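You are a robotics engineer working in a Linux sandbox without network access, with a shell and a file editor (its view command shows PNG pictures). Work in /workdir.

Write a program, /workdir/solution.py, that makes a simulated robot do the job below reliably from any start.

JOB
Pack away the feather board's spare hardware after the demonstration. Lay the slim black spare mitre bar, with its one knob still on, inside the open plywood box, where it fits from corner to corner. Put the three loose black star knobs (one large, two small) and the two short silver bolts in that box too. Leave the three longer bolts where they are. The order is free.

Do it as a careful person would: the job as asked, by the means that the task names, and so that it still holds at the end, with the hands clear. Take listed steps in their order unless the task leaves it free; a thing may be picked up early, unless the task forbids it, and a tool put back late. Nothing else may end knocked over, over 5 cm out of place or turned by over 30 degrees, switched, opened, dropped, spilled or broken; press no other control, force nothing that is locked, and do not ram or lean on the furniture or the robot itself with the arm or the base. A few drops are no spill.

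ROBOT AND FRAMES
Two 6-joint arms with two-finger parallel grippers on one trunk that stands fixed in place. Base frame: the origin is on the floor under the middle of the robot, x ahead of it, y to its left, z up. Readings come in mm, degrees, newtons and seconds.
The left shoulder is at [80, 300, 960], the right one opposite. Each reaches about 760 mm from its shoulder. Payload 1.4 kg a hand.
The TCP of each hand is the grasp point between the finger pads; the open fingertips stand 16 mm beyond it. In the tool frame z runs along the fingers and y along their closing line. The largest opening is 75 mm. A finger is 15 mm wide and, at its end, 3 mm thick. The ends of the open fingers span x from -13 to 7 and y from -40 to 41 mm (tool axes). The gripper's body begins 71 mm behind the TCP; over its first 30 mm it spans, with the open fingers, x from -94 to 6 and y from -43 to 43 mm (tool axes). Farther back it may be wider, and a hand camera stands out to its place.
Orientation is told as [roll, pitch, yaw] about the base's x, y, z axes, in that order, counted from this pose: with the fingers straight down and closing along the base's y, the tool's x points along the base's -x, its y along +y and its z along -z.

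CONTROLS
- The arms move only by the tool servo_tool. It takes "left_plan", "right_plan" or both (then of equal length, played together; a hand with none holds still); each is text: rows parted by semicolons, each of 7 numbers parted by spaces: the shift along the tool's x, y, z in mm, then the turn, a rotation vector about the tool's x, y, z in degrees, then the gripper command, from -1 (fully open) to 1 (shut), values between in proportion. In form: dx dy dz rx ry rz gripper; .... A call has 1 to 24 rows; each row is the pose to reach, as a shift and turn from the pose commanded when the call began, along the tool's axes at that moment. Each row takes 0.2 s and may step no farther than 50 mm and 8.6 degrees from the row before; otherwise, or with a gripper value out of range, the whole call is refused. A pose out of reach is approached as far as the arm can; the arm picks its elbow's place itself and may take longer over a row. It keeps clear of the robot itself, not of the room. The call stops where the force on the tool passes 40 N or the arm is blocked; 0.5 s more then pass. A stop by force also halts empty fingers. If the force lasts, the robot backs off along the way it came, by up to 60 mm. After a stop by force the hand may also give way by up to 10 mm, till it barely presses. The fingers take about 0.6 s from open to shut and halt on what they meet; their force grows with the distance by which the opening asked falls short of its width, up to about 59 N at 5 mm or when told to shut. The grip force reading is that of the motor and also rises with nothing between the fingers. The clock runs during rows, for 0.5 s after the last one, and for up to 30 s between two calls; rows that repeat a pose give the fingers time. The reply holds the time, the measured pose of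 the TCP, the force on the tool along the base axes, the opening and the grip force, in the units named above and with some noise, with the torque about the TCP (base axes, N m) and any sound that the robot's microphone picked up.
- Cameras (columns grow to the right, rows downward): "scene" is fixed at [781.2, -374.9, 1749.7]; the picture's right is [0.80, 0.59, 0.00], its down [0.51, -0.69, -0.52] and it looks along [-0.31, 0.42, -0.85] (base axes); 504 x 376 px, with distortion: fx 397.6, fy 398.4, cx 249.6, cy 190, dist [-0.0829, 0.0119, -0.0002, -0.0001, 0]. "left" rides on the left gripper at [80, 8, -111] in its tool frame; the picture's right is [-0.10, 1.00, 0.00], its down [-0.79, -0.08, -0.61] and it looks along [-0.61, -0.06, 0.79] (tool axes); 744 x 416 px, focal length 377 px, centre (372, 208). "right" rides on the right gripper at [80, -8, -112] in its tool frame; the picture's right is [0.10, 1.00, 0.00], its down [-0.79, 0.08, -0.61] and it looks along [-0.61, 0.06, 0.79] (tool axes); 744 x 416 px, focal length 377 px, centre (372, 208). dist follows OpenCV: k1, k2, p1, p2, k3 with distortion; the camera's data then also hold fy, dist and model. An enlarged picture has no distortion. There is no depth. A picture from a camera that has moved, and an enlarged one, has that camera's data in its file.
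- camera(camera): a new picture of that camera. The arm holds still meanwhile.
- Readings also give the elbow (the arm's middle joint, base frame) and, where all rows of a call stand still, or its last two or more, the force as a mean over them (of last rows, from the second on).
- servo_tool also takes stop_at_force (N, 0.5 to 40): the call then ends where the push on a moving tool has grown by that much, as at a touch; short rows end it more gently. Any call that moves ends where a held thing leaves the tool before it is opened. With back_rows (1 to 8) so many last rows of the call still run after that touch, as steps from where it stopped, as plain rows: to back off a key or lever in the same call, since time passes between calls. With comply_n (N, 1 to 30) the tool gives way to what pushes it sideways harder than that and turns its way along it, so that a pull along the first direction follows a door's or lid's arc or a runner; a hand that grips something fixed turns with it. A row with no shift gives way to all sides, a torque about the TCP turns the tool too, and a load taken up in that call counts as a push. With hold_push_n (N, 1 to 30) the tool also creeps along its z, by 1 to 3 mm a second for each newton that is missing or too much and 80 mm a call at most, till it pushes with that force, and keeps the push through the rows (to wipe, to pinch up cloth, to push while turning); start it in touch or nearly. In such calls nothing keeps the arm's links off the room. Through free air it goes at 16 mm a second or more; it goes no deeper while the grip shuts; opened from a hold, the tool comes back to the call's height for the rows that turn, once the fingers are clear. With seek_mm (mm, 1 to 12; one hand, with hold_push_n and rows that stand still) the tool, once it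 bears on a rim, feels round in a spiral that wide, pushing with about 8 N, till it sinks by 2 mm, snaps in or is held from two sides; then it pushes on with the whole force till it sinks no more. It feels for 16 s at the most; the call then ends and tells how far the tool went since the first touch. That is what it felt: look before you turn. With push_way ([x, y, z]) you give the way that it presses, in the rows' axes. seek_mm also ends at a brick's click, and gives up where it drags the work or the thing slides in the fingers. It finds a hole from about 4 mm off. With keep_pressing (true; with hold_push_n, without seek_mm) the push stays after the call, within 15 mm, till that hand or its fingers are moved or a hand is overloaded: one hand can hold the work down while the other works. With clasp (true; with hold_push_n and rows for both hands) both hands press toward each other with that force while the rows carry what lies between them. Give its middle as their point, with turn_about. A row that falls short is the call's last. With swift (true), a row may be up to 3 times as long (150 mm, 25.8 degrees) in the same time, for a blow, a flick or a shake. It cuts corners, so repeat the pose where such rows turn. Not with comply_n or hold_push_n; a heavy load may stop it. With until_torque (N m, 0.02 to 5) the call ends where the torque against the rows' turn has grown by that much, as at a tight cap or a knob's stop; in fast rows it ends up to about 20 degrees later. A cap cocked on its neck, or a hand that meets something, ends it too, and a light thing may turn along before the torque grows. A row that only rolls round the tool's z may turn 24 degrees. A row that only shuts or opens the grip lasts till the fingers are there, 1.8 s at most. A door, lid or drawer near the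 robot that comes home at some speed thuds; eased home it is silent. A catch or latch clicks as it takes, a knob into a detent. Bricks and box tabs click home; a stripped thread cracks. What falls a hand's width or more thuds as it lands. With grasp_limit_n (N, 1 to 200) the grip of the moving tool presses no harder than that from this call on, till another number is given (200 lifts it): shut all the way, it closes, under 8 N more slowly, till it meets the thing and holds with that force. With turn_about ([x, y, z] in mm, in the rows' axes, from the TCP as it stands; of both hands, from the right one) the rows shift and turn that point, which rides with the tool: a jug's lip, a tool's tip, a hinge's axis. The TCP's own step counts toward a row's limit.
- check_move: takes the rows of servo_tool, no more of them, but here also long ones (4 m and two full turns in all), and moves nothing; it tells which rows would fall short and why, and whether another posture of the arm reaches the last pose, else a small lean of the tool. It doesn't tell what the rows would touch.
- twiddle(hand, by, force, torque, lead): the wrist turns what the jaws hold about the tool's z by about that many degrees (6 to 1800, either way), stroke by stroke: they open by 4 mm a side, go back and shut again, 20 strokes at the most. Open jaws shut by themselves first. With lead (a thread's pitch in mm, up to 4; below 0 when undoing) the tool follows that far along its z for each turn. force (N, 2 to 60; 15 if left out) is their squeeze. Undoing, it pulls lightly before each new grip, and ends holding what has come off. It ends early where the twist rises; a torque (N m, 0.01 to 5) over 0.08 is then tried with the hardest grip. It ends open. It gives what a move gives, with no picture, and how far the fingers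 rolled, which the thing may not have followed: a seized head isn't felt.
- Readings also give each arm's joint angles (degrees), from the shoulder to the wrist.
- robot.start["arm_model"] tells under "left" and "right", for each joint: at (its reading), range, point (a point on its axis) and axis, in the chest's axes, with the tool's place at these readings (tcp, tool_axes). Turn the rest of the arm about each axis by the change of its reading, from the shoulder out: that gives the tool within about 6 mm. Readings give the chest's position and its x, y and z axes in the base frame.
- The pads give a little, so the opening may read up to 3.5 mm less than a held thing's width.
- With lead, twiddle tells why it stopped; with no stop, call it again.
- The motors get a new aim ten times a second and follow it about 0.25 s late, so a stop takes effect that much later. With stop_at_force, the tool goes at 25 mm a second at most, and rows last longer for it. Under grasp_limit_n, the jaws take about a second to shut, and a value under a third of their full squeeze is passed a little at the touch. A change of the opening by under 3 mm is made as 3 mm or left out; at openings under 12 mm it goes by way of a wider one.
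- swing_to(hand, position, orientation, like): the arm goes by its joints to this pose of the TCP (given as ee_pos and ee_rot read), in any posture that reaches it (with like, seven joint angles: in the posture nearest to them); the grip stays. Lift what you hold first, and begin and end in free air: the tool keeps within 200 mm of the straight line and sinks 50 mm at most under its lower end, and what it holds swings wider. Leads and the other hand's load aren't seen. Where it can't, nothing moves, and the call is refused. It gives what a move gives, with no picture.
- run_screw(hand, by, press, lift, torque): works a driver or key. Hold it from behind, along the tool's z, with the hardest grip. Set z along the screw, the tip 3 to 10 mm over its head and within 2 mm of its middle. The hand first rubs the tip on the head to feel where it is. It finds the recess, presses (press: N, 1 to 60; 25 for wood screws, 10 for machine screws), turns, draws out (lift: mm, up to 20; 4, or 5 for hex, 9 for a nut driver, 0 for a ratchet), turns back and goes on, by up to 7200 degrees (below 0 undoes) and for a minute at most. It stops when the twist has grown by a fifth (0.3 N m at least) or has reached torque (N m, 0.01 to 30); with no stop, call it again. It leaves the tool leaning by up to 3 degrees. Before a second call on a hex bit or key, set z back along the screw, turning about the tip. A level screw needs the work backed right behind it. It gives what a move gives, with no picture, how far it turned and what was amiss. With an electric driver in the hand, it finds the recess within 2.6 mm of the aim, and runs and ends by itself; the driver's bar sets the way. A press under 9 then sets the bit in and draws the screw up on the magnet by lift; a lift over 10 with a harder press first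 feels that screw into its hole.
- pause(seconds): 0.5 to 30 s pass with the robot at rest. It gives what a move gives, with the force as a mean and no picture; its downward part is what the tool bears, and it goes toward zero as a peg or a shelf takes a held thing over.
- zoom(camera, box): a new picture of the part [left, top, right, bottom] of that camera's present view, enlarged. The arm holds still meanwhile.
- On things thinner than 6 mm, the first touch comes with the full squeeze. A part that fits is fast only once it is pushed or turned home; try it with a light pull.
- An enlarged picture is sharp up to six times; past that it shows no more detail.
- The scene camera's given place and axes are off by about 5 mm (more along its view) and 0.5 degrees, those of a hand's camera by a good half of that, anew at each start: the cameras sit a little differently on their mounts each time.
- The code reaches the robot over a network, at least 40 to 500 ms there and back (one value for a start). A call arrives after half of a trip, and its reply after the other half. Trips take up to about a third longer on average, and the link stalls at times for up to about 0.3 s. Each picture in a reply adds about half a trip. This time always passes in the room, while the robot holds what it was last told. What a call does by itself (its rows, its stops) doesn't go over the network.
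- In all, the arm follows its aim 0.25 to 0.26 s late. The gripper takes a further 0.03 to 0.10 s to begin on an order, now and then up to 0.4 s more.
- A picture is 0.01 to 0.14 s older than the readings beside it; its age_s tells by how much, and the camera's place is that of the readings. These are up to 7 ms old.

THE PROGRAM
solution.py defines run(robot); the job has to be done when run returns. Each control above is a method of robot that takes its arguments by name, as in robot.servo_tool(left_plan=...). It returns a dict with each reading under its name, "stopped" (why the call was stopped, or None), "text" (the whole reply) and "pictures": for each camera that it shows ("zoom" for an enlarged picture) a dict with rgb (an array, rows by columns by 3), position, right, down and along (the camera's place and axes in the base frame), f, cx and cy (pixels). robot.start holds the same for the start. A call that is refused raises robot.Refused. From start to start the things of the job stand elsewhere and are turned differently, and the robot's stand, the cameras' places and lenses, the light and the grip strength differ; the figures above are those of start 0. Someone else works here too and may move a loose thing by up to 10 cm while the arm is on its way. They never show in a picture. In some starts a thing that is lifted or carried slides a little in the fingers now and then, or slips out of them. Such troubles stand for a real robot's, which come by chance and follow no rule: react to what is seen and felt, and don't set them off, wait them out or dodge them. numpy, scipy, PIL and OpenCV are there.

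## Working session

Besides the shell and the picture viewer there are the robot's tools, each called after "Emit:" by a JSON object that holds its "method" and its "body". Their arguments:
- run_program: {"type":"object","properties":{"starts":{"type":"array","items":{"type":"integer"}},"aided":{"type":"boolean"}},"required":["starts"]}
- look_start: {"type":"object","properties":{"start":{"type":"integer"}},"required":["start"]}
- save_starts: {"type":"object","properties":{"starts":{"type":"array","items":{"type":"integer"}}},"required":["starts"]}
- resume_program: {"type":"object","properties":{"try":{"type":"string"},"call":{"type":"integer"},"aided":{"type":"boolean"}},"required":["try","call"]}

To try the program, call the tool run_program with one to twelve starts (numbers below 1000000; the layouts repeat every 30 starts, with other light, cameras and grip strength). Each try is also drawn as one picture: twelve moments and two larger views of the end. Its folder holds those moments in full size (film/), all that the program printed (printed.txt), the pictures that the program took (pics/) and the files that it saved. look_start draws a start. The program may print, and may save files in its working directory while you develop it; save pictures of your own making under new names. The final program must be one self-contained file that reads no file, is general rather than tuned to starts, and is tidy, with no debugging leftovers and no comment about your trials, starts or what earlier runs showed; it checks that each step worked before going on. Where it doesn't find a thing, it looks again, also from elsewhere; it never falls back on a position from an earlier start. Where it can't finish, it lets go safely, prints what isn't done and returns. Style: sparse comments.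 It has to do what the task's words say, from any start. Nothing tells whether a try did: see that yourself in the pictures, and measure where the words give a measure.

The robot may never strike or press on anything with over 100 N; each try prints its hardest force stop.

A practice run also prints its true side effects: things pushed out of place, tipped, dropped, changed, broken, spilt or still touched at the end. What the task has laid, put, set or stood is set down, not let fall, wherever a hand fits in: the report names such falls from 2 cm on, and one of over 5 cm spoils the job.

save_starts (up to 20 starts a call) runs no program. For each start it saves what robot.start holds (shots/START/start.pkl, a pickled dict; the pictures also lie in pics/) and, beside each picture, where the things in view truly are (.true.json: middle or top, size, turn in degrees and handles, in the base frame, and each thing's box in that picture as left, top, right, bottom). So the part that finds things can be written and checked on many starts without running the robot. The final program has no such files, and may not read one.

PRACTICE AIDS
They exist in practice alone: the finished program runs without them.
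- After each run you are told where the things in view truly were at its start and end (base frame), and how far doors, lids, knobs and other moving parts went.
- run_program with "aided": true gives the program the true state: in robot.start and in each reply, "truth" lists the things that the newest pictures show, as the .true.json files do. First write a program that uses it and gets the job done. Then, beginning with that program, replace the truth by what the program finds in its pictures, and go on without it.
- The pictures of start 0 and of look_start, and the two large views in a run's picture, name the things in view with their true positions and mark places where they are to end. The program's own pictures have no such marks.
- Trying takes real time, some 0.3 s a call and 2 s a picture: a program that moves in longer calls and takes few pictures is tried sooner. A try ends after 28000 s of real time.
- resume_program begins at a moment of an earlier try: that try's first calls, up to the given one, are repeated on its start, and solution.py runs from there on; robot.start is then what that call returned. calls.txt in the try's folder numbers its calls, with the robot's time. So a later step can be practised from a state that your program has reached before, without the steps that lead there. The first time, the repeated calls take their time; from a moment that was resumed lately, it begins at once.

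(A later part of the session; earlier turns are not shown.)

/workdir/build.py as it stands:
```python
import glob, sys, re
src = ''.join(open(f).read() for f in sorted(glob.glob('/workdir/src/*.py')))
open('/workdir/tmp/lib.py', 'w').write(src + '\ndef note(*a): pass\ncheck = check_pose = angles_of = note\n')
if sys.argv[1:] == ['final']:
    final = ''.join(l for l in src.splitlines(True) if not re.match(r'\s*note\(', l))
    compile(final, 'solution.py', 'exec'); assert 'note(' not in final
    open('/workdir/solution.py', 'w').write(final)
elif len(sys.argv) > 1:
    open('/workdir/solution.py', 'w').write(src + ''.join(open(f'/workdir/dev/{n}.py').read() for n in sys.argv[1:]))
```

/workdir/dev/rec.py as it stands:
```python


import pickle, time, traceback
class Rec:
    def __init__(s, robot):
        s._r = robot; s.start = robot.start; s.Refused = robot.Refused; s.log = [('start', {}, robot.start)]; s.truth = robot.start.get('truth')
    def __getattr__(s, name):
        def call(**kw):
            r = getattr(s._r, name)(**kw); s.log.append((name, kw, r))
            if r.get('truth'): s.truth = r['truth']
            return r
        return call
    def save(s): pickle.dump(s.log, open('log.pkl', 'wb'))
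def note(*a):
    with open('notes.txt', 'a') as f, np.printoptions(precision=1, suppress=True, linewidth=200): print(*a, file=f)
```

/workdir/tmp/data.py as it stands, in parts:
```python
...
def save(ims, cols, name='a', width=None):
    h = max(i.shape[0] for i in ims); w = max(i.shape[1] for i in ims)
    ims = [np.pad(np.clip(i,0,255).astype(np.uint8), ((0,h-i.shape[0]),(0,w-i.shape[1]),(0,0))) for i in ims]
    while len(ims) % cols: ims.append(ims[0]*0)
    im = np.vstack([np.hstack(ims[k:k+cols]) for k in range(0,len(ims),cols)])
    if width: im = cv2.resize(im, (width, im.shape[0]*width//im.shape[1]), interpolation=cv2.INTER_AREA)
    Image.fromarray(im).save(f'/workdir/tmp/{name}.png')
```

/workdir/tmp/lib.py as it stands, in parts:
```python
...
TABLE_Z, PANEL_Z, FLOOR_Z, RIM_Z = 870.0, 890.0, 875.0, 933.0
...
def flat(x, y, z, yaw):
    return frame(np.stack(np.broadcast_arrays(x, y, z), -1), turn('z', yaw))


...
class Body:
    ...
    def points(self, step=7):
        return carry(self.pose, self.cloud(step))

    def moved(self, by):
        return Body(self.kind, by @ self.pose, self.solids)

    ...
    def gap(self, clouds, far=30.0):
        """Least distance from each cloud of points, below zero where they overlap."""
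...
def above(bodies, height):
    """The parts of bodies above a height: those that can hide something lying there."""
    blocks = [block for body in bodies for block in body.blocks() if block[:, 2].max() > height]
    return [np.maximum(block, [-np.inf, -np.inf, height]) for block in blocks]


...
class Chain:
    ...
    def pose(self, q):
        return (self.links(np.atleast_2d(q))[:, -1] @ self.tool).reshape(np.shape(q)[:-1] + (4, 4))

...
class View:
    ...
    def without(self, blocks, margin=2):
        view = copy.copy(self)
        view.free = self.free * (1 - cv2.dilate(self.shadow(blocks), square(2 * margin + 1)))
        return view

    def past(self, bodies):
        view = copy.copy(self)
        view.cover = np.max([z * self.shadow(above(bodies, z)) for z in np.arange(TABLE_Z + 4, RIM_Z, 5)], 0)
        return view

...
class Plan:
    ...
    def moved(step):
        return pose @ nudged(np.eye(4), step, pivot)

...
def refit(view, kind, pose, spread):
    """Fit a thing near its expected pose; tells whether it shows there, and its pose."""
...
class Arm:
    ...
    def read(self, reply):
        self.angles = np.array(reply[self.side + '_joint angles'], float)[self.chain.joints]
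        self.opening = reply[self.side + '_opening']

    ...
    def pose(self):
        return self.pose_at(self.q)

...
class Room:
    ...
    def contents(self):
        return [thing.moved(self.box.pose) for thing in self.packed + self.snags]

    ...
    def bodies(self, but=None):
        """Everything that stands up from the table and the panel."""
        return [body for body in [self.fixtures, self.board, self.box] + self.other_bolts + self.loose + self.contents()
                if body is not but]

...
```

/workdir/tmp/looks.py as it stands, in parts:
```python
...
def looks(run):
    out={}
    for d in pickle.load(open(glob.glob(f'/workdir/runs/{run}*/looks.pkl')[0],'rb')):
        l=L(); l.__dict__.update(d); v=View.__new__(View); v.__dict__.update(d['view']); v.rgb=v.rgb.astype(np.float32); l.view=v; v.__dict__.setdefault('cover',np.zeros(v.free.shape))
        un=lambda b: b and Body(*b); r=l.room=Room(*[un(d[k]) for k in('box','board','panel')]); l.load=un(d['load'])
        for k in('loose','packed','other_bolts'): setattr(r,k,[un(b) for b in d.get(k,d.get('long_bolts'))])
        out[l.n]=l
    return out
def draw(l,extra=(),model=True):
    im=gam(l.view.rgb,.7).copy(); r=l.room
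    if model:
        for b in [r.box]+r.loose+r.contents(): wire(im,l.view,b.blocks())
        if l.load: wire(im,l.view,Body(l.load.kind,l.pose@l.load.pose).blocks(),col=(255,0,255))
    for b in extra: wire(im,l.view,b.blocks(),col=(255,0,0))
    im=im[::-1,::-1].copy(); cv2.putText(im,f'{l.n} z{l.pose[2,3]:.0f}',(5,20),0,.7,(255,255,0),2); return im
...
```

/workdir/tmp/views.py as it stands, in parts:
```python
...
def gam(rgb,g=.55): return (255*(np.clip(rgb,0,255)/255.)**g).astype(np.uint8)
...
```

```bash
cd /workdir && cat src/a_geometry.py | head -330
```

```text
"""Pack the spare mitre bar, three star knobs and two short bolts into the plywood box.

Lengths are in mm, angles in degrees, poses are 4x4 matrices in the base frame.
"""
import copy
from collections import namedtuple

import cv2
import numpy as np
from scipy.ndimage import map_coordinates
from scipy.optimize import least_squares
from scipy.spatial.transform import Rotation

TABLE_Z, PANEL_Z, FLOOR_Z, RIM_Z = 870.0, 890.0, 875.0, 933.0
BOARD_Z, HOVER_Z = 1022.0, 980.0
PANEL_HALF = (203.0, 123.0)
BOX_OUTER, BOX_INNER = (105.0, 87.5), (100.0, 82.5)
BAR_BALANCE = 16.0
RANDOM = np.random.default_rng(0)


# ---------------------------------------------------------------- geometry

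def frame(position=(0, 0, 0), rotation=None):
    position = np.asarray(position, float)
    rotation = np.eye(3) if rotation is None else rotation
    pose = np.zeros(np.broadcast_shapes(position.shape[:-1], rotation.shape[:-2]) + (4, 4))
    pose[..., :3, :3], pose[..., :3, 3], pose[..., 3, 3] = rotation, position, 1
    return pose


def turn(axes, *angles):
    angles = np.stack(np.broadcast_arrays(*angles), -1)
    spin = Rotation.from_euler(axes, angles.reshape(-1, len(axes)), degrees=True)
    return spin.as_matrix().reshape(angles.shape[:-1] + (3, 3))


def flat(x, y, z, yaw):
    return frame(np.stack(np.broadcast_arrays(x, y, z), -1), turn('z', yaw))


def carry(pose, points):
    return points @ np.swapaxes(pose[..., :3, :3], -1, -2) + pose[..., None, :3, 3]


def inverse(pose):
    return np.linalg.inv(pose)


def shifted(pose, by):
    pose = pose.copy()
    pose[..., :3, 3] += by
    return pose


def nudged(pose, step, pivot):
    """The pose after a shift step[:3] and a turn step[3:] about the pivot."""
    spin = Rotation.from_rotvec(step[..., 3:], degrees=True).as_matrix()
    return frame(pivot + step[..., :3] - spin @ pivot, spin) @ pose


def difference(a, b):
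    spin = Rotation.from_matrix(a[..., :3, :3] @ np.swapaxes(b[..., :3, :3], -1, -2))
    return np.concatenate([a[..., :3, 3] - b[..., :3, 3], spin.as_rotvec(degrees=True)], -1)


def yaw_of(pose):
    return np.degrees(np.arctan2(pose[..., 1, 0], pose[..., 0, 0]))


def tilt_of(pose):
    return np.degrees(np.arccos(np.clip(pose[..., 2, 2], -1, 1)))


def levelled(pose, z):
    return flat(pose[0, 3], pose[1, 3], z, yaw_of(pose))


def apart(a, b):
    return np.hypot(*(a[:2, 3] - b[:2, 3]))


def wrap(angle, period):
    return (angle + period / 2) % period - period / 2


def unit(v):
    return v / np.maximum(np.linalg.norm(v, axis=-1, keepdims=True), 1e-9)


def grid(*axes):
    return [a.ravel().astype(float) for a in np.meshgrid(*axes, indexing='ij')]


def rectangle(x0, x1, y0, y1, step=None):
    """Counter-clockwise outline, with a point about every step."""
    corners = np.array([[x0, y0], [x1, y0], [x1, y1], [x0, y1]], float)
    if step is None:
        return corners
    return np.vstack([np.linspace(a, b, int(np.ceil(np.linalg.norm(b - a) / step)), endpoint=False)
                      for a, b in zip(corners, np.roll(corners, -1, 0))])


def centred(half, step=None):
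    return rectangle(-half[0], half[0], -half[1], half[1], step)


def circle(radius, x=0.0, y=0.0, count=16):
    angle = np.linspace(0, 2 * np.pi, count, endpoint=False)
    return np.c_[x + radius * np.cos(angle), y + radius * np.sin(angle)]


def at_height(outline, z):
    return np.c_[outline, np.full(len(outline), z)]


def prism(outline, *heights):
    return np.vstack([at_height(outline, z) for z in heights])


# ---------------------------------------------------------------- shapes

def walls(inner, outer, low):
    return [(-outer[0], outer[0], inner[1], outer[1], 0, low, 0), (-outer[0], outer[0], -outer[1], -inner[1], 0, low, 0),
            (inner[0], outer[0], -outer[1], outer[1], 0, low, 0), (-outer[0], -inner[0], -outer[1], outer[1], 0, low, 0)]


# Upright solids: a rectangle x0, x1, y0, y1, grown by a radius, between two heights.
SHAPES = {
    'bar': [(-107.5, 107.5, -9.5, 9.5, 0, 0, 9.5), (88, 88, 0, 0, 27, 15, 41), (88, 88, 0, 0, 4, 41, 56)],
    'large knob': [(0, 0, 0, 0, 10, 0, 14), (0, 0, 0, 0, 26.5, 14, 30)],
    'small knob': [(0, 0, 0, 0, 9, 0, 12), (-9, 9, -9, 9, 9, 12, 27)],
    'short bolt': [(-17, 12, -4, 4, 0, 0, 9), (12, 17, -6.5, 6.5, 0, 0, 12)],
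    'long bolt': [(-30, 25, -4, 4, 0, 0, 9), (25, 30, -6.5, 6.5, 0, 0, 12)],
    'box': walls(BOX_INNER, BOX_OUTER, TABLE_Z - RIM_Z),
    'panel': [(-PANEL_HALF[0], PANEL_HALF[0], -PANEL_HALF[1], PANEL_HALF[1], 0, TABLE_Z - PANEL_Z, 0)],
    'tall board': [(-20, 272, -23, 19, 0, -152, -24), (34, 258, -54, -23, 0, -152, -36), (16, 34, -42, -23, 0, -152, -36),
                   (0, 0, 0, 0, 27, -24, 1), (200, 200, 0, 0, 27, -24, 1), (52, 172, -16, 16, 0, -24, 52),
                   (85, 230, 19, 32, 0, -152, -62)],
}


# How each kind is gripped: the place along it and the height, the range of widths that it reads
# between the fingers, and the period of its equivalent headings.
Hold = namedtuple('Hold', 'along height widths period')
HOLDS = {
    'bar': Hold(BAR_BALANCE, 5, (14, 23), 180),
    'large knob': Hold(0, 22, (38, 57), 36),
    'small knob': Hold(0, 20.5, (28, 47), 90),
    'short bolt': Hold(-4, 4, (3, 14.5), 180),
}


def family(kind):
    return kind.split()[-1]


def grip_point(kind):
    return np.array([HOLDS[kind].along, 0, HOLDS[kind].height], float)


def outline(solid, step=None):
    x0, x1, y0, y1, radius = solid[:5]
    if not radius:
        return rectangle(x0, x1, y0, y1, step)
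    ring = circle(radius, count=20 if step is None else max(8, int(6.3 * radius / step)))
    return ring + np.where(ring > 0, (x1, y1), (x0, y0))


class Body:
    def __init__(self, kind, pose, solids=None):
        self.kind, self.pose, self.solids = kind, pose, solids or SHAPES[kind]
        self.height = max(solid[6] for solid in self.solids)

    @property
    def place(self):
        return self.pose[:3, 3]

    @property
    def askew(self):
        return self.pose[2, 2] < 0.99999

    @property
    def widths(self):
        narrowest, widest = HOLDS[self.kind].widths
        return (0.4 * narrowest, widest + 10) if self.askew else (narrowest, widest)

    def cloud(self, step=7):
        return np.vstack([prism(outline(solid, step), *solid[5:]) for solid in self.solids])

    def points(self, step=7):
        return carry(self.pose, self.cloud(step))

    def moved(self, by):
        return Body(self.kind, by @ self.pose, self.solids)

    def blocks(self):
        return [carry(self.pose, prism(outline(solid), *solid[5:])) for solid in self.solids]

    def gap(self, clouds, far=30.0):
        """Least distance from each cloud of points, below zero where they overlap."""
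        points, gaps = clouds.reshape(-1, 3), np.full(len(clouds), far)
        for block, (x0, x1, y0, y1, radius, foot, top) in zip(self.blocks(), self.solids):
            near = np.flatnonzero(points[:, 2] < block[:, 2].max() + far)
            near = near[((points[near, :2] > block[:, :2].min(0) - far)
                         & (points[near, :2] < block[:, :2].max(0) + far)).all(1)]
            x, y, z = carry(inverse(self.pose), points[near]).T
            dx, dy = np.maximum(x0 - x, x - x1), np.maximum(y0 - y, y - y1)
            beside = corner_distance(dx, dy) - radius
            over = np.maximum(z - top, foot - z) if self.askew else z - top
            np.minimum.at(gaps, near // clouds.shape[1], corner_distance(beside, over))
        return gaps


def above(bodies, height):
    """The parts of bodies above a height: those that can hide something lying there."""
    blocks = [block for body in bodies for block in body.blocks() if block[:, 2].max() > height]
    return [np.maximum(block, [-np.inf, -np.inf, height]) for block in blocks]


def corner_distance(a, b):
    return np.hypot(np.maximum(a, 0), np.maximum(b, 0)) + np.minimum(np.maximum(a, b), 0)


FINGER_Z = (-62, -52, -42, -22, -2, 16)
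FINGER_FRONT = (-94, -92, -62, -40, -22, -6)
FINGER_THICK = (28, 28, 25, 17, 9, 3.5)
FINGERS_DOWN = np.diag([-1.0, 1.0, -1.0])
WIDEST = 75.0


def attitude(heading, lean, sway=0.0):
    """Fingers leaning toward the heading and swayed to its left, closing across it."""
    return turn('ZXY', heading, sway, -np.asarray(lean)) @ FINGERS_DOWN


def finger_slice(z, opening, side, step=None):
    front, thick = np.interp(z, FINGER_Z, FINGER_FRONT), np.interp(z, FINGER_Z, FINGER_THICK)
    return at_height(rectangle(front, 6, opening / 2, opening / 2 + thick, step) * [1, side], z)


def fingertips(opening):
    return np.vstack([finger_slice(16, opening, side) for side in (1, -1)])


def hand_blocks(opening):
    """Convex parts of the gripper that its own camera sees, in the tool frame."""
    parts = [np.vstack([finger_slice(a, opening, side), finger_slice(b, opening, side)])
             for side in (1, -1) for a, b in zip(FINGER_Z, FINGER_Z[1:])]
    half = max(46, opening / 2 + 28)
    return parts + [prism(rectangle(-94, 8, -half, half), -60, -86)]


def hand_cloud(step):
    """Points on the shut hand in the tool frame, and the way each moves as it opens."""
    finger = np.vstack([finger_slice(z, 0, 1, 1.6 * step) for z in np.arange(16, -63, -step)])
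    rigid = np.vstack([prism(rectangle(-94, 8, -46, 46, 2 * step), -62, -86),
                       prism(circle(30, -44, count=10), -110, -135, -160, -190),
                       prism(rectangle(75, 99, -20, 20, 12), -108, -132),
                       prism(rectangle(0, 75, -12, 12, 15), -114)])
    sides = np.r_[np.ones(len(finger)), -np.ones(len(finger)), np.zeros(len(rigid))]
    return np.vstack([finger, finger * [1, -1, 1], rigid]), np.outer(sides, [0, 0.5, 0])


WRIST_MOTOR = prism(circle(31, y=-168, count=10), -75, -110, -146)[:, [2, 0, 1]]


# ---------------------------------------------------------------- kinematics

class Chain:
    def __init__(self, model, chest):
        self.joints = [i for i, axis in enumerate(model['axis']) if any(axis)]
        self.rest = np.array(model['at'], float)[self.joints]
        self.limits = np.array(model['range'], float)[self.joints]
        self.points = np.array(model['point'], float)[self.joints] + chest
        self.axes = unit(np.array(model['axis'], float)[self.joints])
        self.tool = frame(np.add(model['tcp'], chest),
                          Rotation.from_matrix(np.array(model['tool_axes']).T).as_matrix())

    def links(self, q):
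        """Each link's displacement from the rest posture, for postures q (n by 6)."""
        out, pose = [], np.eye(4)
        for axis, point, angle in zip(self.axes, self.points, np.radians(q - self.rest).T):
            spin = Rotation.from_rotvec(angle[:, None] * axis).as_matrix()
            pose = pose @ frame(point - spin @ point, spin)
            out.append(pose)
        return np.stack(out, 1)

    def pose(self, q):
        return (self.links(np.atleast_2d(q))[:, -1] @ self.tool).reshape(np.shape(q)[:-1] + (4, 4))

    def solve(self, goals, seed, rounds=14):
        q = np.array(np.broadcast_to(seed, (len(goals), 6)))
        weight = np.array([1, 1, 1, 2.5, 2.5, 2.5])
        for _ in range(rounds):
            links = self.links(q)
            pose = links[:, -1] @ self.tool
            error = difference(goals, pose) * weight
            axes = np.einsum('njab,jb->nja', links[..., :3, :3], self.axes)
            pivots = np.einsum('njab,jb->nja', links[..., :3, :3], self.points) + links[..., :3, 3]
            levers = np.radians(np.cross(axes, pose[:, None, :3, 3] - pivots))
            slope = np.concatenate([levers, axes], -1) * weight
            step = np.linalg.solve(slope @ np.swapaxes(slope, 1, 2) + 0.01 * np.eye(6),
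                                   slope @ error[..., None])[..., 0]
            q += step * np.minimum(1, 25 / (np.abs(step).max(1, keepdims=True) + 1e-9))
        return q, np.linalg.norm(error, axis=1) < 0.5
```

```bash
cd /workdir && cat src/b_view.py
```

```text
# ---------------------------------------------------------------- pictures

def camera_pose(picture):
    axes = np.array([picture['right'], picture['down'], picture['along']], float).T
    return frame(picture['position'], Rotation.from_matrix(axes).as_matrix())


def square(size):
    return np.ones((size, size), np.uint8)


def warmth(rgb):
    return (rgb[..., 0] - rgb[..., 2]) / (rgb[..., 0] + 25)


def lightness(rgb):
    return np.log(rgb.mean(-1) + 12)


class View:
    """A picture with its camera.

    `free` marks the pixels that show the room, and `cover` tells below which height things are hidden there.
    """

    def __init__(self, picture, correction=np.eye(4)):
        self.rgb = np.array(picture['rgb'], np.float32)
        self.pose = correction @ camera_pose(picture)
        self.focal = np.array([picture['f'], picture.get('fy', picture['f'])])
        self.centre = np.array([picture['cx'], picture['cy']])
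        self.lens = picture.get('dist')
        self.size = np.array(self.rgb.shape[1::-1])
        self.free, self.cover = np.ones(self.rgb.shape[:2], np.uint8), np.zeros(self.rgb.shape[:2])

    def project(self, points):
        local = (points - self.pose[:3, 3]) @ self.pose[:3, :3]
        xy = np.clip(local[..., :2] / np.maximum(local[..., 2:], 5), -20, 20)
        if self.lens is not None:
            r2 = np.minimum((xy ** 2).sum(-1, keepdims=True), 1.5)
            xy = xy * (1 + r2 * (self.lens[0] + r2 * (self.lens[1] + r2 * self.lens[4])))
        return xy * self.focal + self.centre - 0.5

    def lookup(self, image, pixels):
        column, row = np.moveaxis(np.rint(pixels).astype(int), -1, 0)
        inside = (column >= 0) & (row >= 0) & (column < self.size[0]) & (row < self.size[1])
        return image[row * inside, column * inside] * inside

    def sees(self, points):
        return self.lookup(self.free, self.project(points)) > 0

    def grain(self, point):
        """Size of a pixel at the point."""
        return np.linalg.norm(point - self.pose[:3, 3]) / self.focal[0]

    def shadow(self, blocks):
        """Mask of the pixels covered by convex blocks."""
        mask = np.zeros_like(self.free)
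        for block in blocks:
            if ((block - self.pose[:3, 3]) @ self.pose[:3, 2]).max() > 5:
                hull = cv2.convexHull(np.rint(16 * self.project(block)).astype(np.int32))
                cv2.fillConvexPoly(mask, hull, 1, shift=4)
        return mask

    def without(self, blocks, margin=2):
        view = copy.copy(self)
        view.free = self.free * (1 - cv2.dilate(self.shadow(blocks), square(2 * margin + 1)))
        return view

    def past(self, bodies):
        view = copy.copy(self)
        view.cover = np.max([z * self.shadow(above(bodies, z)) for z in np.arange(TABLE_Z + 4, RIM_Z, 5)], 0)
        return view

    def smooth(self, sigma):
        return cv2.GaussianBlur(self.rgb, (0, 0), sigma)


class Plan:
    """The top view of a level plane, put together from views; later ones lie on top."""

    def __init__(self, views, z, area, step):
        self.z, self.step = z, step
        x, y = np.meshgrid(np.arange(area[0], area[1], step), np.arange(area[2], area[3], step))
        self.points = np.stack([x, y, np.full_like(x, z)], -1)
        self.rgb = np.zeros(x.shape + (3,), np.float32)
        self.free, self.covered = np.zeros((2,) + x.shape, bool)
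        for view in views:
            pixels = view.project(self.points).astype(np.float32)
            blur = 0.4 * step / view.grain(self.points[len(x) // 2, x.shape[1] // 2])
            part = cv2.remap(view.smooth(max(blur, 0.3)), pixels, None, cv2.INTER_LINEAR,
                             borderMode=cv2.BORDER_REPLICATE)
            free, covered = view.lookup(view.free, pixels) > 0, view.lookup(np.ones_like(view.free), pixels) > 0
            use = free | covered & ~self.free | ~self.covered
            self.rgb[use] = part[use]
            self.free |= free
            self.covered |= covered

    def blurred(self, image, sigma):
        return cv2.GaussianBlur(image, (0, 0), sigma / self.step)

    def stencil(self, outlines, yaw=0.0):
        """Averaging kernel for what lies within an odd number of the outlines."""
        half = int(max(np.linalg.norm(o, axis=1).max() for o in outlines) / self.step) + 2
        kernel = np.zeros((8 * half + 4,) * 2, np.float32)
        cv2.fillPoly(kernel, [np.rint(4 * (o @ turn('z', yaw)[:2, :2].T / self.step + half) + 1.5).astype(np.int32)
                              for o in outlines], 1)
        kernel = cv2.resize(kernel, (2 * half + 1,) * 2, interpolation=cv2.INTER_AREA)
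        return kernel / kernel.sum()

    def mean(self, image, outlines, yaw=0.0):
        return cv2.filter2D(image.astype(np.float32), -1, self.stencil(outlines, yaw), borderType=cv2.BORDER_CONSTANT)

    def seen_mean(self, image, outlines, yaw=0.0):
        """The mean over the visible part, and that part's share."""
        share = self.mean(self.free, outlines, yaw)
        return self.mean(image * self.free, outlines, yaw) / np.maximum(share, 0.02), share

    def sample(self, image, points):
        column, row = np.moveaxis((points[..., :2] - self.points[0, 0, :2]) / self.step, -1, 0)
        return map_coordinates(image.astype(np.float32), [row, column], order=1)

    def peaks(self, score, yaws, spacing, least, count=8):
        """The best places as (value, pose), where score(yaw) is a map."""
        best, angles, found = np.full(self.free.shape, -np.inf), np.zeros(self.free.shape), []
        for yaw in yaws:
            values = score(yaw)
            angles[values > best] = yaw
            best = np.maximum(best, values)
        while len(found) < count and best.max() > least:
            at = np.unravel_index(best.argmax(), best.shape)
            found.append((float(best[at]), flat(*self.points[at], angles[at])))
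            best[np.linalg.norm(self.points - self.points[at], axis=-1) < spacing] = -np.inf
        return found


def sides(half, count):
    """Points on a rectangle's sides, with the sides' directions and outward normals."""
    t = np.linspace(-0.94, 0.94, count)[:, None]
    points, along, outward = [], [], []
    for x, y in ((1, 0), (0, 1), (-1, 0), (0, -1)):
        points.append((np.array([x, y]) + t * [-y, x]) * half)
        along.append(np.tile([-y, x, 0.0], (count, 1)))
        outward.append(np.tile([x, y, 0.0], (count, 1)))
    return at_height(np.vstack(points), 0.0), np.vstack(along), np.vstack(outward)


def rectangle_edges(*rectangles):
    """Edges of rectangles (half sizes, 1 if brighter outside or else -1)."""
    parts = [(*sides(half, 36), sign) for half, sign in rectangles]
    points, along, bright = (np.vstack(part) for part in zip(*[(p, a, sign * o) for p, a, o, sign in parts]))

    def edges(view, pose):
        pixels, ahead, aside = (view.project(carry(pose, points + step)) for step in (0, along, bright))
        normals = unit((ahead - pixels)[:, ::-1] * [1, -1])
        return points, normals * np.sign(((aside - pixels) * normals).sum(1))[:, None]

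    return edges


def silhouette_edges(solids):
    """Edges of a dark body's outline."""
    points = np.vstack([prism(outline(solid, 2), *np.linspace(*solid[5:], 7 if solid[4] else 2)) for solid in solids])

    def edges(view, pose):
        mask = cv2.GaussianBlur(view.shadow(Body('', pose, solids).blocks()).astype(np.float32), (0, 0), 1.5)
        pixels = view.project(carry(pose, points))
        cover, down, right = (map_coordinates(image, pixels.T[::-1], order=1) for image in (mask, *np.gradient(mask)))
        rim = np.flatnonzero((cover > 0.2) & (cover < 0.72))
        rim = rim[np.unique(pixels[rim] // 2, axis=0, return_index=True)[1]]
        return points[rim], -unit(np.c_[right, down][rim])

    return edges


def find_edges(view, image, pixels, normals, reach):
    """Search along the normals for the nearest strong step up in the image."""
    offsets = np.arange(-reach - 1, reach + 1.01, 0.25)
    line = pixels[:, None] + offsets[:, None] * normals[:, None]
    profile = map_coordinates(image, [line[..., 1], line[..., 0]], order=1, mode='nearest')
    step, offsets = profile[:, 8:] - profile[:, :-8], offsets[4:-4]
    best = (step * np.exp(-0.5 * (offsets / reach) ** 2)).argmax(1)
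    seen = view.lookup(view.free, line).all(1)
    return pixels + offsets[best, None] * normals, seen, seen & (step[np.arange(len(best)), best] > 9)


Fit = namedtuple('Fit', 'pose share count')


def fit_edges(sights, edges, pose, spread, pivot, reaches):
    """Fit a pose to edges in sights, which are pairs of a view and a grey image.

    The spread of the shift and of the turn about the pivot is given along the pose's own axes.
    Returns the pose with the share and number of the visible edge points that agree.
    """
    step, pivot, spread = np.zeros(6), carry(inverse(pose), pivot[None])[0], np.array(spread, float)

    def moved(step):
        return pose @ nudged(np.eye(4), step, pivot)

    def misfit(step):
        return np.concatenate([((view.project(carry(moved(step), points)) - found) * normals).sum(1)
                               for view, points, found, normals in matches])

    def cost(step):
        error = misfit(step) / max(0.7, reach / 5)
        return np.r_[np.sign(error) * np.sqrt(np.log1p(error ** 2)), 1.5 * step / spread]

    for reach in reaches:
        matches, visible = [], 0
        for view, image in sights:
            points, normals = edges(view, moved(step))
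            found, seen, good = find_edges(view, image, view.project(carry(moved(step), points)), normals, reach)
            matches.append((view, points[good], found[good], normals[good]))
            visible += seen.sum()
        step = least_squares(cost, step, x_scale=spread, max_nfev=15).x
    agree = int((np.abs(misfit(step)) < 0.47 * reaches[-1]).sum())
    return Fit(moved(step), agree / max(visible, 1), agree)
```

```bash
cd /workdir && grep -B1 -E '\] confirm' runs/038*/notes.txt | grep -v '^--' | sed 's/runs.038_start//; s/.notes.txt//' | awk '/refit/{v=$NF} /confirm/{printf "%s %s %s %s| ", $1, $3, substr(v,1,4), $7}' ; echo; tail -n +14 dev/rec.py | head -5; cat dev/main.py | head -60
```

```text
210:[80] True 0.26 tilt| 210:[116] True 0.27 tilt| 210:[174] True 0.22 891.]| 210:[220] True 0.28 tilt| 211:[60] True 0.29 tilt| 211:[94] True 0.25 tilt| 211:[128] True 0.27 tilt| 211:[171] True 0.32 tilt| 212:[68] True 0.29 tilt| 212:[103] True 0.35 tilt| 212:[137] True 0.23 tilt| 212:[186] True 0.28 tilt| 213:[76] True 0.34 tilt| 213:[108] True 0.35 tilt| 213:[143] True 0.36 tilt| 213:[188] True 0.29 tilt| 214:[60] True 0.13 tilt| 214:[95] True 0.28 890.]| 214:[130] False 0.1 889.]| 214:[206] True 0.21 tilt| 216:[68] True 0.26 tilt| 216:[104] True 0.56 tilt| 216:[141] False 0.14 tilt| 216:[228] True 0.35 tilt| 217:[61] True 0.17 tilt| 217:[95] True 0.46 tilt| 217:[130] False 0.14 tilt| 217:[193] True 0.21 tilt| 218:[67] True 0.11 tilt| 218:[103] False 0.13 tilt| 218:[195] True 0.27 890.]| 218:[236] False 0.19 tilt| 219:[61] True 0.18 tilt| 219:[93] True 0.37 tilt| 219:[127] True 0.25 tilt| 219:[174] False 0.1 tilt| 220:[62] True 0.2 tilt| 220:[100] True 0.34 tilt| 220:[136] True 0.27 889.]| 220:[194] False 0.16 tilt| 
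def note(*a):
    with open('notes.txt', 'a') as f, np.printoptions(precision=1, suppress=True, linewidth=200): print(*a, file=f)


NAMES = {'bar': 'spare mitre bar', 'large knob': 'large star knob', 'small knob': 'small four-lobed knob', 'short bolt': 'short hex bolt', 'long bolt': 'hex bolt', 'box': 'plywood box'}
def angles_of(p):
    x, y, z = p[:3, :3].T
    return np.degrees([np.arctan2(-y[0], y[1]), np.arctan2(-x[2], -z[2]), np.arcsin(y[2])]).round()
def check(job, body):
    T = [t for e in job.robot.log[::-1] for t in (e[2].get('truth') or []) if t['name'] == NAMES[body.kind] and 'centre' in t and np.hypot(*(body.place[:2] - t['centre'][:2])) < 40]
    if not T: return f'{body.place.round()} yaw {yaw_of(body.pose):.0f}'
    t = T[0]
    return f"{body.place.round()} yaw {yaw_of(body.pose):.0f} err {(body.place[:2] - t['centre'][:2]).round(1)} true yaw {t['yaw']:.0f} tilt {t.get('tilt')} z {t.get('foot_top_z')}"
def check_pose(job, pose, kind='bar'):
    T = [t for e in job.robot.log[::-1][:1] for t in (e[2].get('truth') or []) if 'centre' in t]
    mid = carry(pose, np.array([[0, 0, 28. if kind == 'bar' else 14.5], [88, 0, 28]]))
    near = lambda names, p: min([t for t in T if t['name'] in names], key=lambda t: np.linalg.norm(p - t['centre']), default=None)
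    t = near([NAMES[kind]] if kind == 'bar' else [NAMES['large knob'], NAMES['small knob']], mid[0]); k = near(['threaded star knob'], mid[1])
    s = f'{mid[0].round()} tilt {tilt_of(pose):.0f}'
    if t: s += f"/{t['tilt']} err {(mid[0] - t['centre']).round()}"
    if k and kind == 'bar': s += f" knob {(mid[1] - k['centre']).round()}"
    return s
_run = run
def run(robot):
    global note
    robot = Rec(robot); plain = note
    note = lambda *a: plain(f'[{len(robot.log) - 1}]', *[round(float(x), 2) if isinstance(x, (float, np.floating)) else x for x in a])
    looks, jobs = [], []; plain_look = Arm.look; plain_init = Job.__init__
    def init(job, robot): jobs.append(job); plain_init(job, robot)
    def look(arm):
        v = plain_look(arm); r = jobs[0].room; pack = lambda b: b and (b.kind, b.pose.copy())
        if r: looks.append(dict(n=len(robot.log) - 1, side=arm.side, view={**v.__dict__, 'rgb': v.rgb.astype(np.uint8)}, pose=arm.pose, opening=arm.opening, load=pack(arm.load), box=pack(r.box), board=pack(r.board), panel=pack(r.panel),
                          loose=[pack(b) for b in r.loose], packed=[pack(b) for b in r.packed], other_bolts=[pack(b) for b in r.other_bolts], truth=robot.log[-1][2].get('truth')))
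        return v
    Arm.look = look; Job.__init__ = init
    try: _run(robot)
    except Exception: note(traceback.format_exc())
    robot.save(); pickle.dump(looks, open('looks.pkl', 'wb'))
```

```bash
cd /workdir/tmp && cat > t70.py <<'E'
from looks import *
import re
ims=[]
for s,ns in {214:[130,206],216:[141,104],217:[130,193],218:[103,236],219:[174],220:[194],210:[174],212:[137]}.items():
    K=looks(f'038_start{s}')
    for n in ns:
        l=K[n]
        im=gam(l.view.rgb,.7)[::-1,::-1].copy()
        cv2.putText(im,f'{s} {n} z{l.pose[2,3]:.0f}',(5,20),0,.7,(255,255,0),2)
        ims.append(im)
save(ims,3,width=1900)
E
python3 t70.py
```

```text
(no output)
```

View /workdir/tmp/a.png

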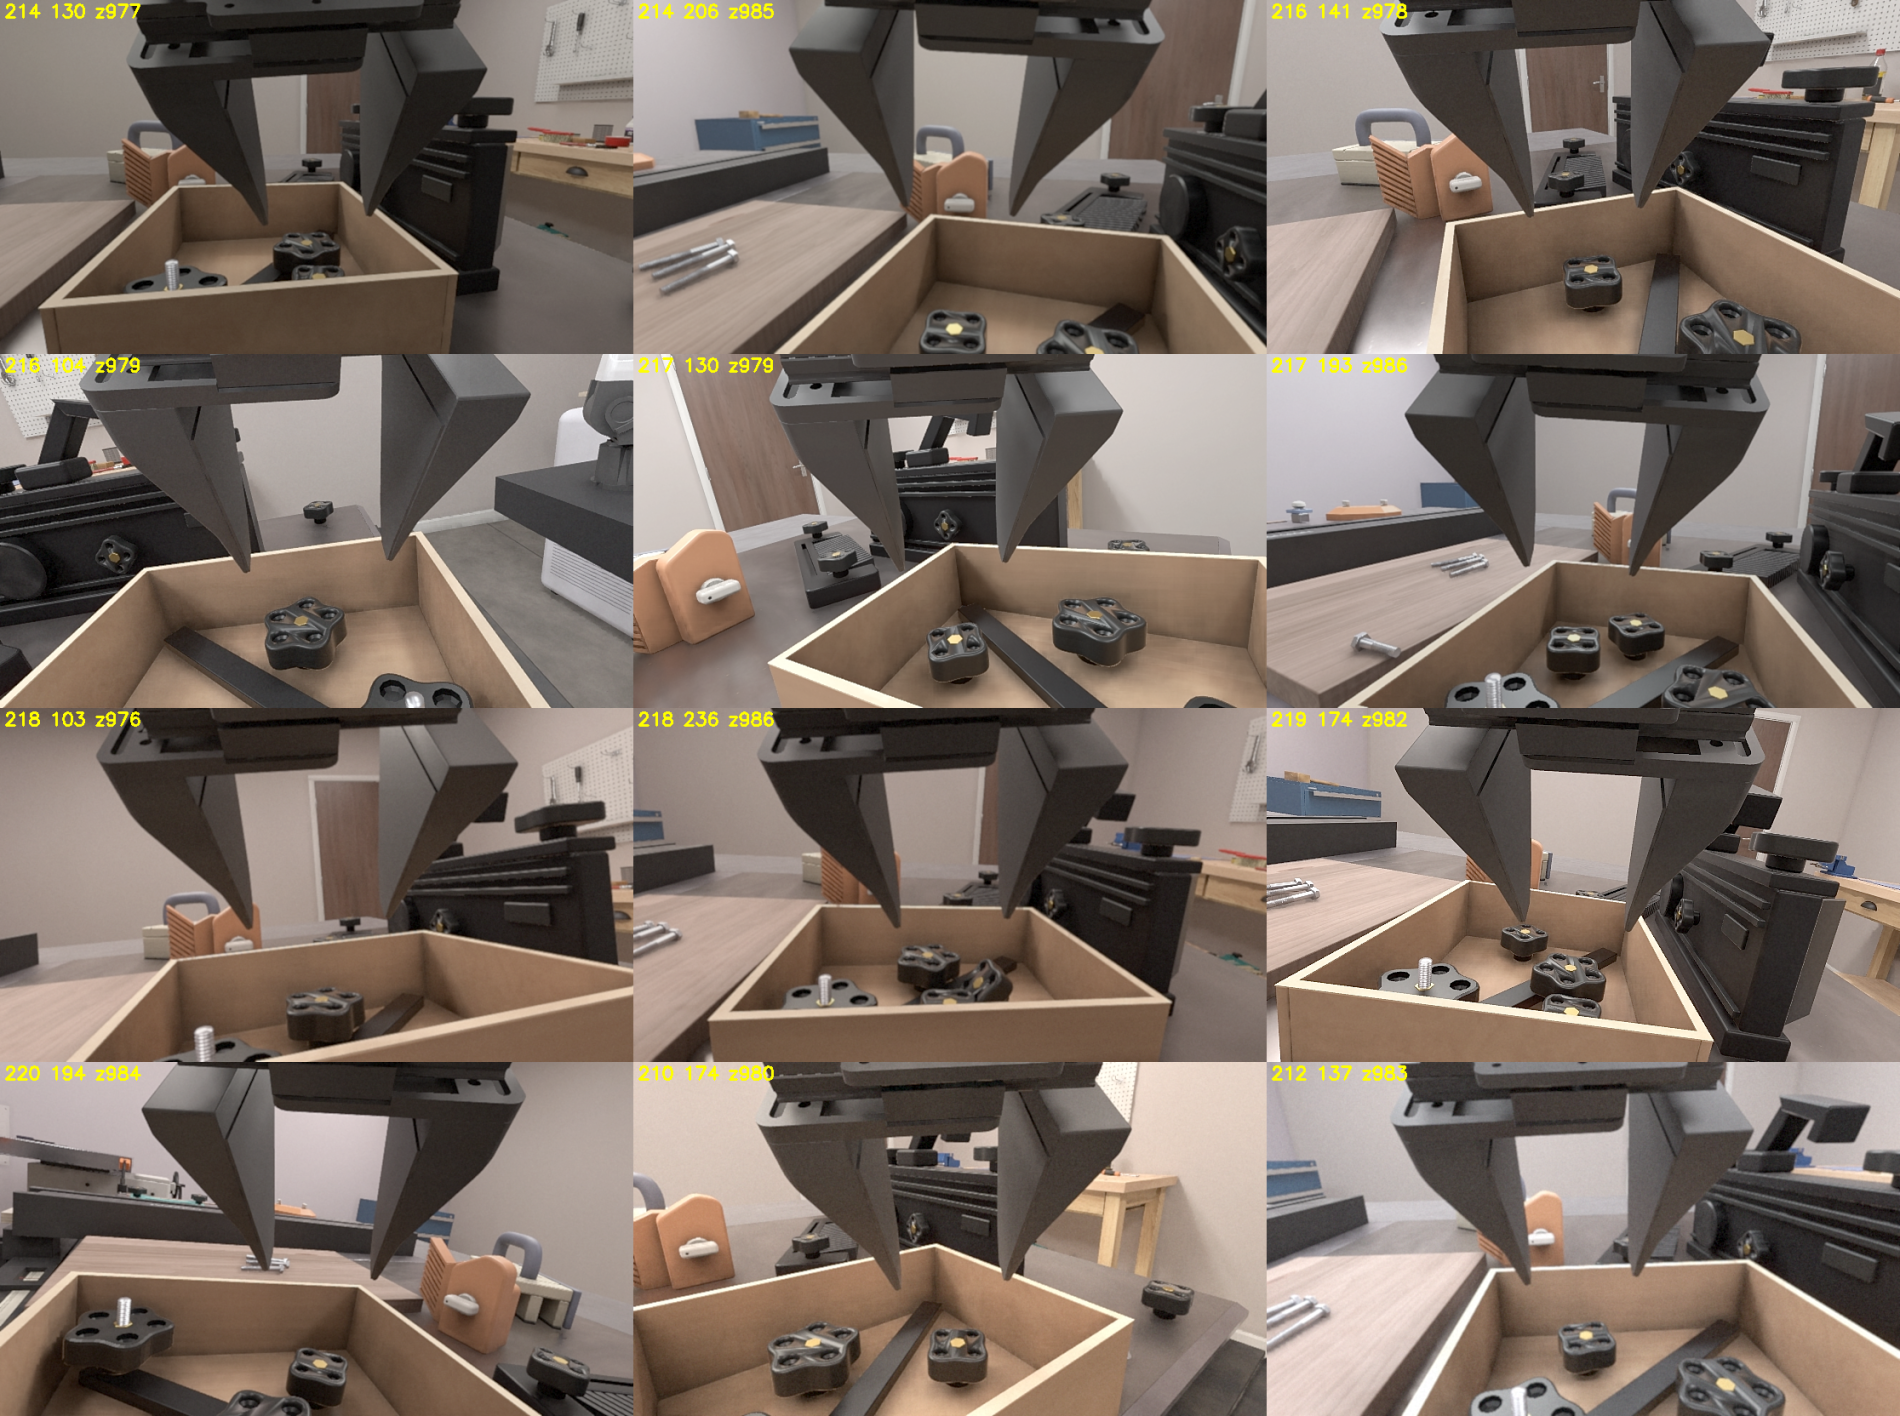

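```bash
cd /workdir && python3 build.py && cd tmp && cat > t71.py <<'E'
from looks import *
import re, lib
vals=[]
lib.note=lambda *a: vals.append(a[1]) if a[0]=='refit' else None
for s in (210,211,212,213,214,216,217,218,219,220):
    K=looks(f'038_start{s}'); txt=open(f'/workdir/runs/038_start{s}/notes.txt').read()
    ns=[int(n) for n in re.findall(r'\[(\d+)\] confirm',txt)]
    out=[]
    for n in ns:
        l=K[n]; r=l.room
        nxt=[K[m] for m in K if m>n and len(K[m].packed)>len(l.packed)]
        e=nxt[0].room.packed[len(l.packed)]; thing=e.moved(r.box.pose)
        spread=(5,5,2,2,2,2 if thing.kind=='bar' else 20)
        row=[]
        for view in (l.view.without(above(r.bodies(),FLOOR_Z+12)), l.view.past([r.box]), l.view.past([r.box]).without(above(r.contents(),FLOOR_Z+12))):
            lib.refit(view,thing.kind,thing.pose,spread); row.append(vals[-1])
        # false: an empty place
        best=[]
        for x,y in ((-60,45),(60,45),(-60,-45),(60,-45),(0,50),(0,-50)):
            b=Body('small knob',r.box.pose@flat(x,y,FLOOR_Z-RIM_Z,0))
            if min(o.gap(b.points()[None])[0] for o in r.contents()+[thing])>12:
                lib.refit(l.view.past([r.box]),b.kind,b.pose,(5,5,2,2,2,20)); best.append(vals[-1])
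                break
        out.append(f"{thing.kind[:1]} "+'/'.join(f'{v*100:.0f}' for v in row)+(f' f{best[0]*100:.0f}' if best else ''))
    print(s,' | '.join(out),flush=True)
E
time python3 t71.py
```

```text
210 b 26/26/26 f-41 | l 27/30/30 f10 | s 19/22/21 f8 | s 28/30/30
211 b 28/29/28 f-44 | l 25/30/29 f8 | s 28/27/28 f1 | s 32/33/33
212 b 29/29/29 f-40 | l 35/36/36 f-21 | s 23/33/30 | s 29/26/35
213 b 34/34/33 f-42 | l 35/41/41 f10 | s 36/34/35 f8 | s 28/33/41
214 b 13/13/13 f3 | l 28/33/33 f-2 | s 10/28/10 f-32 | s 21/21/21 f-23
216 b 26/25/25 f-18 | l 56/63/64 f10 | s 14/3/3 | s 35/36/35
217 b 17/17/17 f-22 | l 46/59/58 f10 | s 14/19/14 | s 20/7/7
218 b 11/10/10 f-17 | l 14/18/18 f11 | s 27/16/28 f19 | s 19/10/19
219 b 19/18/18 f2 | l 37/36/36 f-10 | s 25/21/21 f-3 | s 10/7/10
220 b 19/19/19 f-3 | l 34/37/36 f-5 | s 27/27/27 f-29 | s 16/29/16
real	1m44.116s
user	3m10.772s
sys	0m2.094s
```

```bash
cd /workdir/tmp && cat > t72.py <<'E'
from looks import *
ims=[]
for s,ns in {216:[141],217:[130,193],218:[103],219:[174],214:[206]}.items():
    K=looks(f'038_start{s}')
    for n in ns:
        l=K[n]; r=l.room
        nxt=[K[m] for m in K if m>n and len(K[m].packed)>len(l.packed)]
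        thing=nxt[0].room.packed[len(l.packed)].moved(r.box.pose)
        ims.append(draw(l,[thing])[130:])
save(ims,2,width=1490)
E
python3 t72.py; cat ../src/c_arm.py
```

```text
# ---------------------------------------------------------------- the arms

class Trouble(Exception):
    """A step did not go as planned."""


class Arm:
    """Postures q are joint readings plus calibrated offsets; poses are true ones."""

    ELBOW_STRAIGHT = 24.0

    def __init__(self, robot, side):
        self.robot, self.side = robot, side
        self.chain = Chain(robot.start['arm_model'][side], robot.start['chest position'])
        self.shoulder = self.chain.points[0]
        self.limits = self.chain.limits + [2.5, -2.5]
        self.offsets, self.sag, self.play = np.zeros((3, 6))
        self.friction = np.array([0.2, 0.65, 0.4, 0.35, 0.25, 0.3])
        self.base, self.trim = np.eye(4), np.eye(4)
        self.width, self.load, self.calibrated = WIDEST, None, False
        self.read(robot.start)
        self.aim, self.asked, self.hover = self.angles, self.angles, None
        self.eye = View(robot.start['pictures'][side], inverse(self.chain.pose(self.angles))).without(hand_blocks(WIDEST), 7)

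    def read(self, reply):
        self.angles = np.array(reply[self.side + '_joint angles'], float)[self.chain.joints]
        self.opening = reply[self.side + '_opening']

    @property
    def q(self):
        return self.angles + self.offsets

    @property
    def pose(self):
        return self.pose_at(self.q)

    @property
    def empty(self):
        return self.opening < 2.5

    def pose_at(self, q):
        return self.trim @ self.chain.pose(q)

    def bearing(self, point):
        """Distance and heading of a point from the shoulder."""
        x, y = np.moveaxis(np.asarray(point)[..., :2] - self.shoulder[:2], -1, 0)
        return np.hypot(x, y), np.degrees(np.arctan2(y, x))

    def postures(self, poses, seed=None):
        """Postures for poses, and how many degrees each has to spare (below 0: out of reach)."""
        if seed is None:
            seed = np.tile([0.0, 50, 65, 50, 90, 0], (len(poses), 1))
            seed[:, 0] = self.bearing(poses[:, :3, 3])[1] * self.chain.axes[0, 2]
        q, solved = self.chain.solve(inverse(self.trim) @ poses, seed)
        angles = q - self.offsets
        spare = np.minimum(angles - self.limits[:, 0], self.limits[:, 1] - angles).min(1)
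        # Near the straight elbow a degree gives little reach, so the reach counts instead.
        reach = 200 * (np.cos(np.radians(self.ELBOW_STRAIGHT / 2)) - np.cos(np.radians(angles[:, 2].clip(0) / 2)))
        return q, np.where(solved, np.minimum(spare, reach), -30.0)

    def cloud(self, q, opening, load=None, step=6):
        """Points on the hand and its load for each posture."""
        links = self.trim @ self.chain.links(q)
        shut, parting = hand_cloud(step)
        tool = links[:, 5] @ self.chain.tool
        parts = [carry(tool, shut + parting * np.reshape(opening, (-1, 1, 1))),
                 carry(links[:, 4] @ self.chain.tool, WRIST_MOTOR)]
        if load is not None:
            parts.append(carry(tool @ load.pose, load.cloud(step + 1)))
        return np.concatenate(parts, 1).astype(np.float32)

    def follow(self, path, width=None, steady=False):
        """Play postures as rows, leading each joint by its sag and friction, which are learnt on the way.

        A steady move may meet something: it goes on from the posture last asked for and learns nothing.
        """
        self.width = self.width if width is None else width
        for first in range(0, len(path), 20):
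            self.asked, before, aims = self.asked if steady else self.q, self.angles, []
            for q in path[first:first + 20]:
                self.play = np.clip(self.play + (q - self.asked) / 0.15, -1, 1)
                aims.append(q - self.offsets + self.sag + self.friction * self.play)
                self.asked = q
            self.send(aims)
            if not steady and self.angles[2] > self.ELBOW_STRAIGHT + 5:
                slack = self.aim - self.angles
                sliding = (np.abs(self.play) > 0.99) & (np.abs(self.angles - before) > 0.15)
                surprise = slack - self.sag - np.where(sliding, self.friction * self.play,
                                                       np.clip(slack - self.sag, -self.friction, self.friction))
                self.sag += 0.45 * surprise.clip(-1.5, 1.5)
                self.friction = np.clip(self.friction + 0.2 * surprise * self.play * sliding, 0.1, 1.2)
                self.play = np.clip((slack - self.sag) / self.friction, -1, 1)

    def send(self, aims):
        first = difference(self.chain.pose(aims[0]), self.chain.pose(self.aim)).reshape(2, 3)
        count = int((np.linalg.norm(first, axis=1) / [45, 8]).max())
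        aims = [*np.linspace(self.aim, aims[0], count + 2)[1:-1], *aims]
        rows = difference(inverse(self.chain.pose(self.aim)) @ self.chain.pose(np.array(aims)), np.eye(4))
        grip = 1 - 2 * self.width / WIDEST
        plan = '; '.join(' '.join(f'{value:.3f}' for value in (*row, grip)) for row in rows)
        try:
            reply = self.robot.servo_tool(**{self.side + '_plan': plan})
        except self.robot.Refused as refusal:
            raise Trouble(f'a move of the {self.side} arm was refused: {refusal}') from None
        self.read(reply)
        self.aim = aims[-1]
        if reply['stopped'] or 'out of reach' in reply['text']:
            self.aim, self.asked, self.play = self.angles + self.sag, self.q, np.zeros(6)
            note('   short', reply['text'][:200].replace('\n', ' '))
        if reply['stopped']:
            raise Trouble(reply['stopped'])

    def set_fingers(self, width):
        self.width = width
        self.send([self.aim] * 3)

    def sweep(self, waypoints, stride, width=None):
        """Go through postures along straight lines in joint space."""
        path, last = [], self.q
        for q in waypoints:
            steps = self.chain.pose(np.linspace(last, q, 13))
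            steps = np.linalg.norm(difference(steps[1:], steps[:-1]).reshape(-1, 2, 3), axis=2)
            count = int(np.ceil(12 * (steps / [stride, 5.5]).max() + 1e-3))
            path.extend(np.linspace(last, q, count + 1)[1:])
            last = q
        self.follow(path, width)

    def glide(self, goal, stride=12.0, width=None, steady=False):
        """Move the tool in a straight line."""
        start = self.pose_at(self.asked) if steady else self.pose
        way = difference(goal, start)
        count = int(np.ceil(max(np.linalg.norm(way[:3]) / stride, np.linalg.norm(way[3:]) / 4, 1)))
        path, spare = self.postures(nudged(start, np.linspace(0, way, count + 1)[1:], start[:3, 3]), self.q)
        if spare.min() < -2.5:
            raise Trouble(f'the {self.side} arm cannot reach')
        self.follow(path, width, steady)

    def settle(self, goal, within=2.2, stride=12.0, width=None):
        self.glide(goal, stride, width)
        for _ in range(2):
            if np.linalg.norm(difference(goal, self.pose)[:3]) > within:
                self.glide(goal)
        if np.linalg.norm(difference(goal, self.pose)[:3]) > 12:
            raise Trouble(f'the {self.side} arm does not get to its place')

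    def step_down(self, goal):
        """Tells by how much the hand fell short of the step."""
        lag = self.pose[2, 3] - self.pose_at(self.asked)[2, 3]
        self.glide(goal, 6.0, steady=True)
        note('   step', difference(self.pose, goal)[:3], self.pose[2, 3] - goal[2, 3] - lag)
        return self.pose[2, 3] - goal[2, 3] - lag

    def touch(self, depth):
        """Feel downward by at most depth; tells whether something bears the hand."""
        behind = 0
        for _ in range(depth // 4):
            missed = self.step_down(shifted(self.pose_at(self.asked), [0, 0, -4]))
            behind = max(behind + missed, 0)
            if behind > 5 and missed > 2.5 or behind > 11:
                return True
        return False

    def lower(self, goal, beyond=0):
        """Go down to the goal in steps and feel beyond it; tells whether something bears the hand."""
        start = self.pose_at(self.asked)
        count = int(np.ceil(np.linalg.norm(goal[:3, 3] - start[:3, 3]) / 16))
        for share in np.linspace(0, 1, count + 1)[1:]:
            if self.step_down(nudged(start, share * difference(goal, start), start[:3, 3])) > 6 and self.touch(8):
                return True
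        return self.touch(beyond)

    def rise(self):
        """Return to where the last descent began."""
        if self.hover is not None and self.pose[2, 3] < self.pose_at(self.hover)[2, 3] - 8:
            self.glide(self.pose_at(self.hover))
        self.hover, self.trim = None, self.base

    def relax(self, share=0.0):
        """Stop pressing, without moving; a share of the lead against friction may stay."""
        self.asked, self.play = self.q, share * self.play
        self.send([self.angles + self.sag + self.friction * self.play])

    def rest(self):
        """Ease off after a touch, but stay on the surface."""
        height = self.pose[2, 3]
        self.relax(0.6)
        for _ in range(2):
            if self.pose[2, 3] > height + 1:
                self.step_down(shifted(self.pose_at(self.asked), [0, 0, -3]))

    def look(self):
        picture = self.robot.camera(camera=self.side)['pictures'][self.side]
        view = View(picture, self.pose @ inverse(self.chain.pose(self.angles)))
        return view.without([carry(self.pose, block) for block in hand_blocks(self.opening)], 7)

    def calibrate(self, sightings):
        """Fit joint offsets and a shift to pairs of joint readings and true tool poses."""
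        angles, poses = map(np.array, zip(*sightings))

        def misfit(x):
            error = difference(shifted(self.chain.pose(angles + x[:6]), x[6:]), poses)
            return np.r_[(error / [2, 2, 2, 0.3, 0.3, 0.3]).ravel(), x[:6] / 2, x[6:] / [5, 5, 2]]

        x = least_squares(misfit, np.zeros(9), loss='soft_l1', f_scale=1.5).x
        self.offsets, self.base, self.trim = x[:6], frame(x[6:]), frame(x[6:])
```

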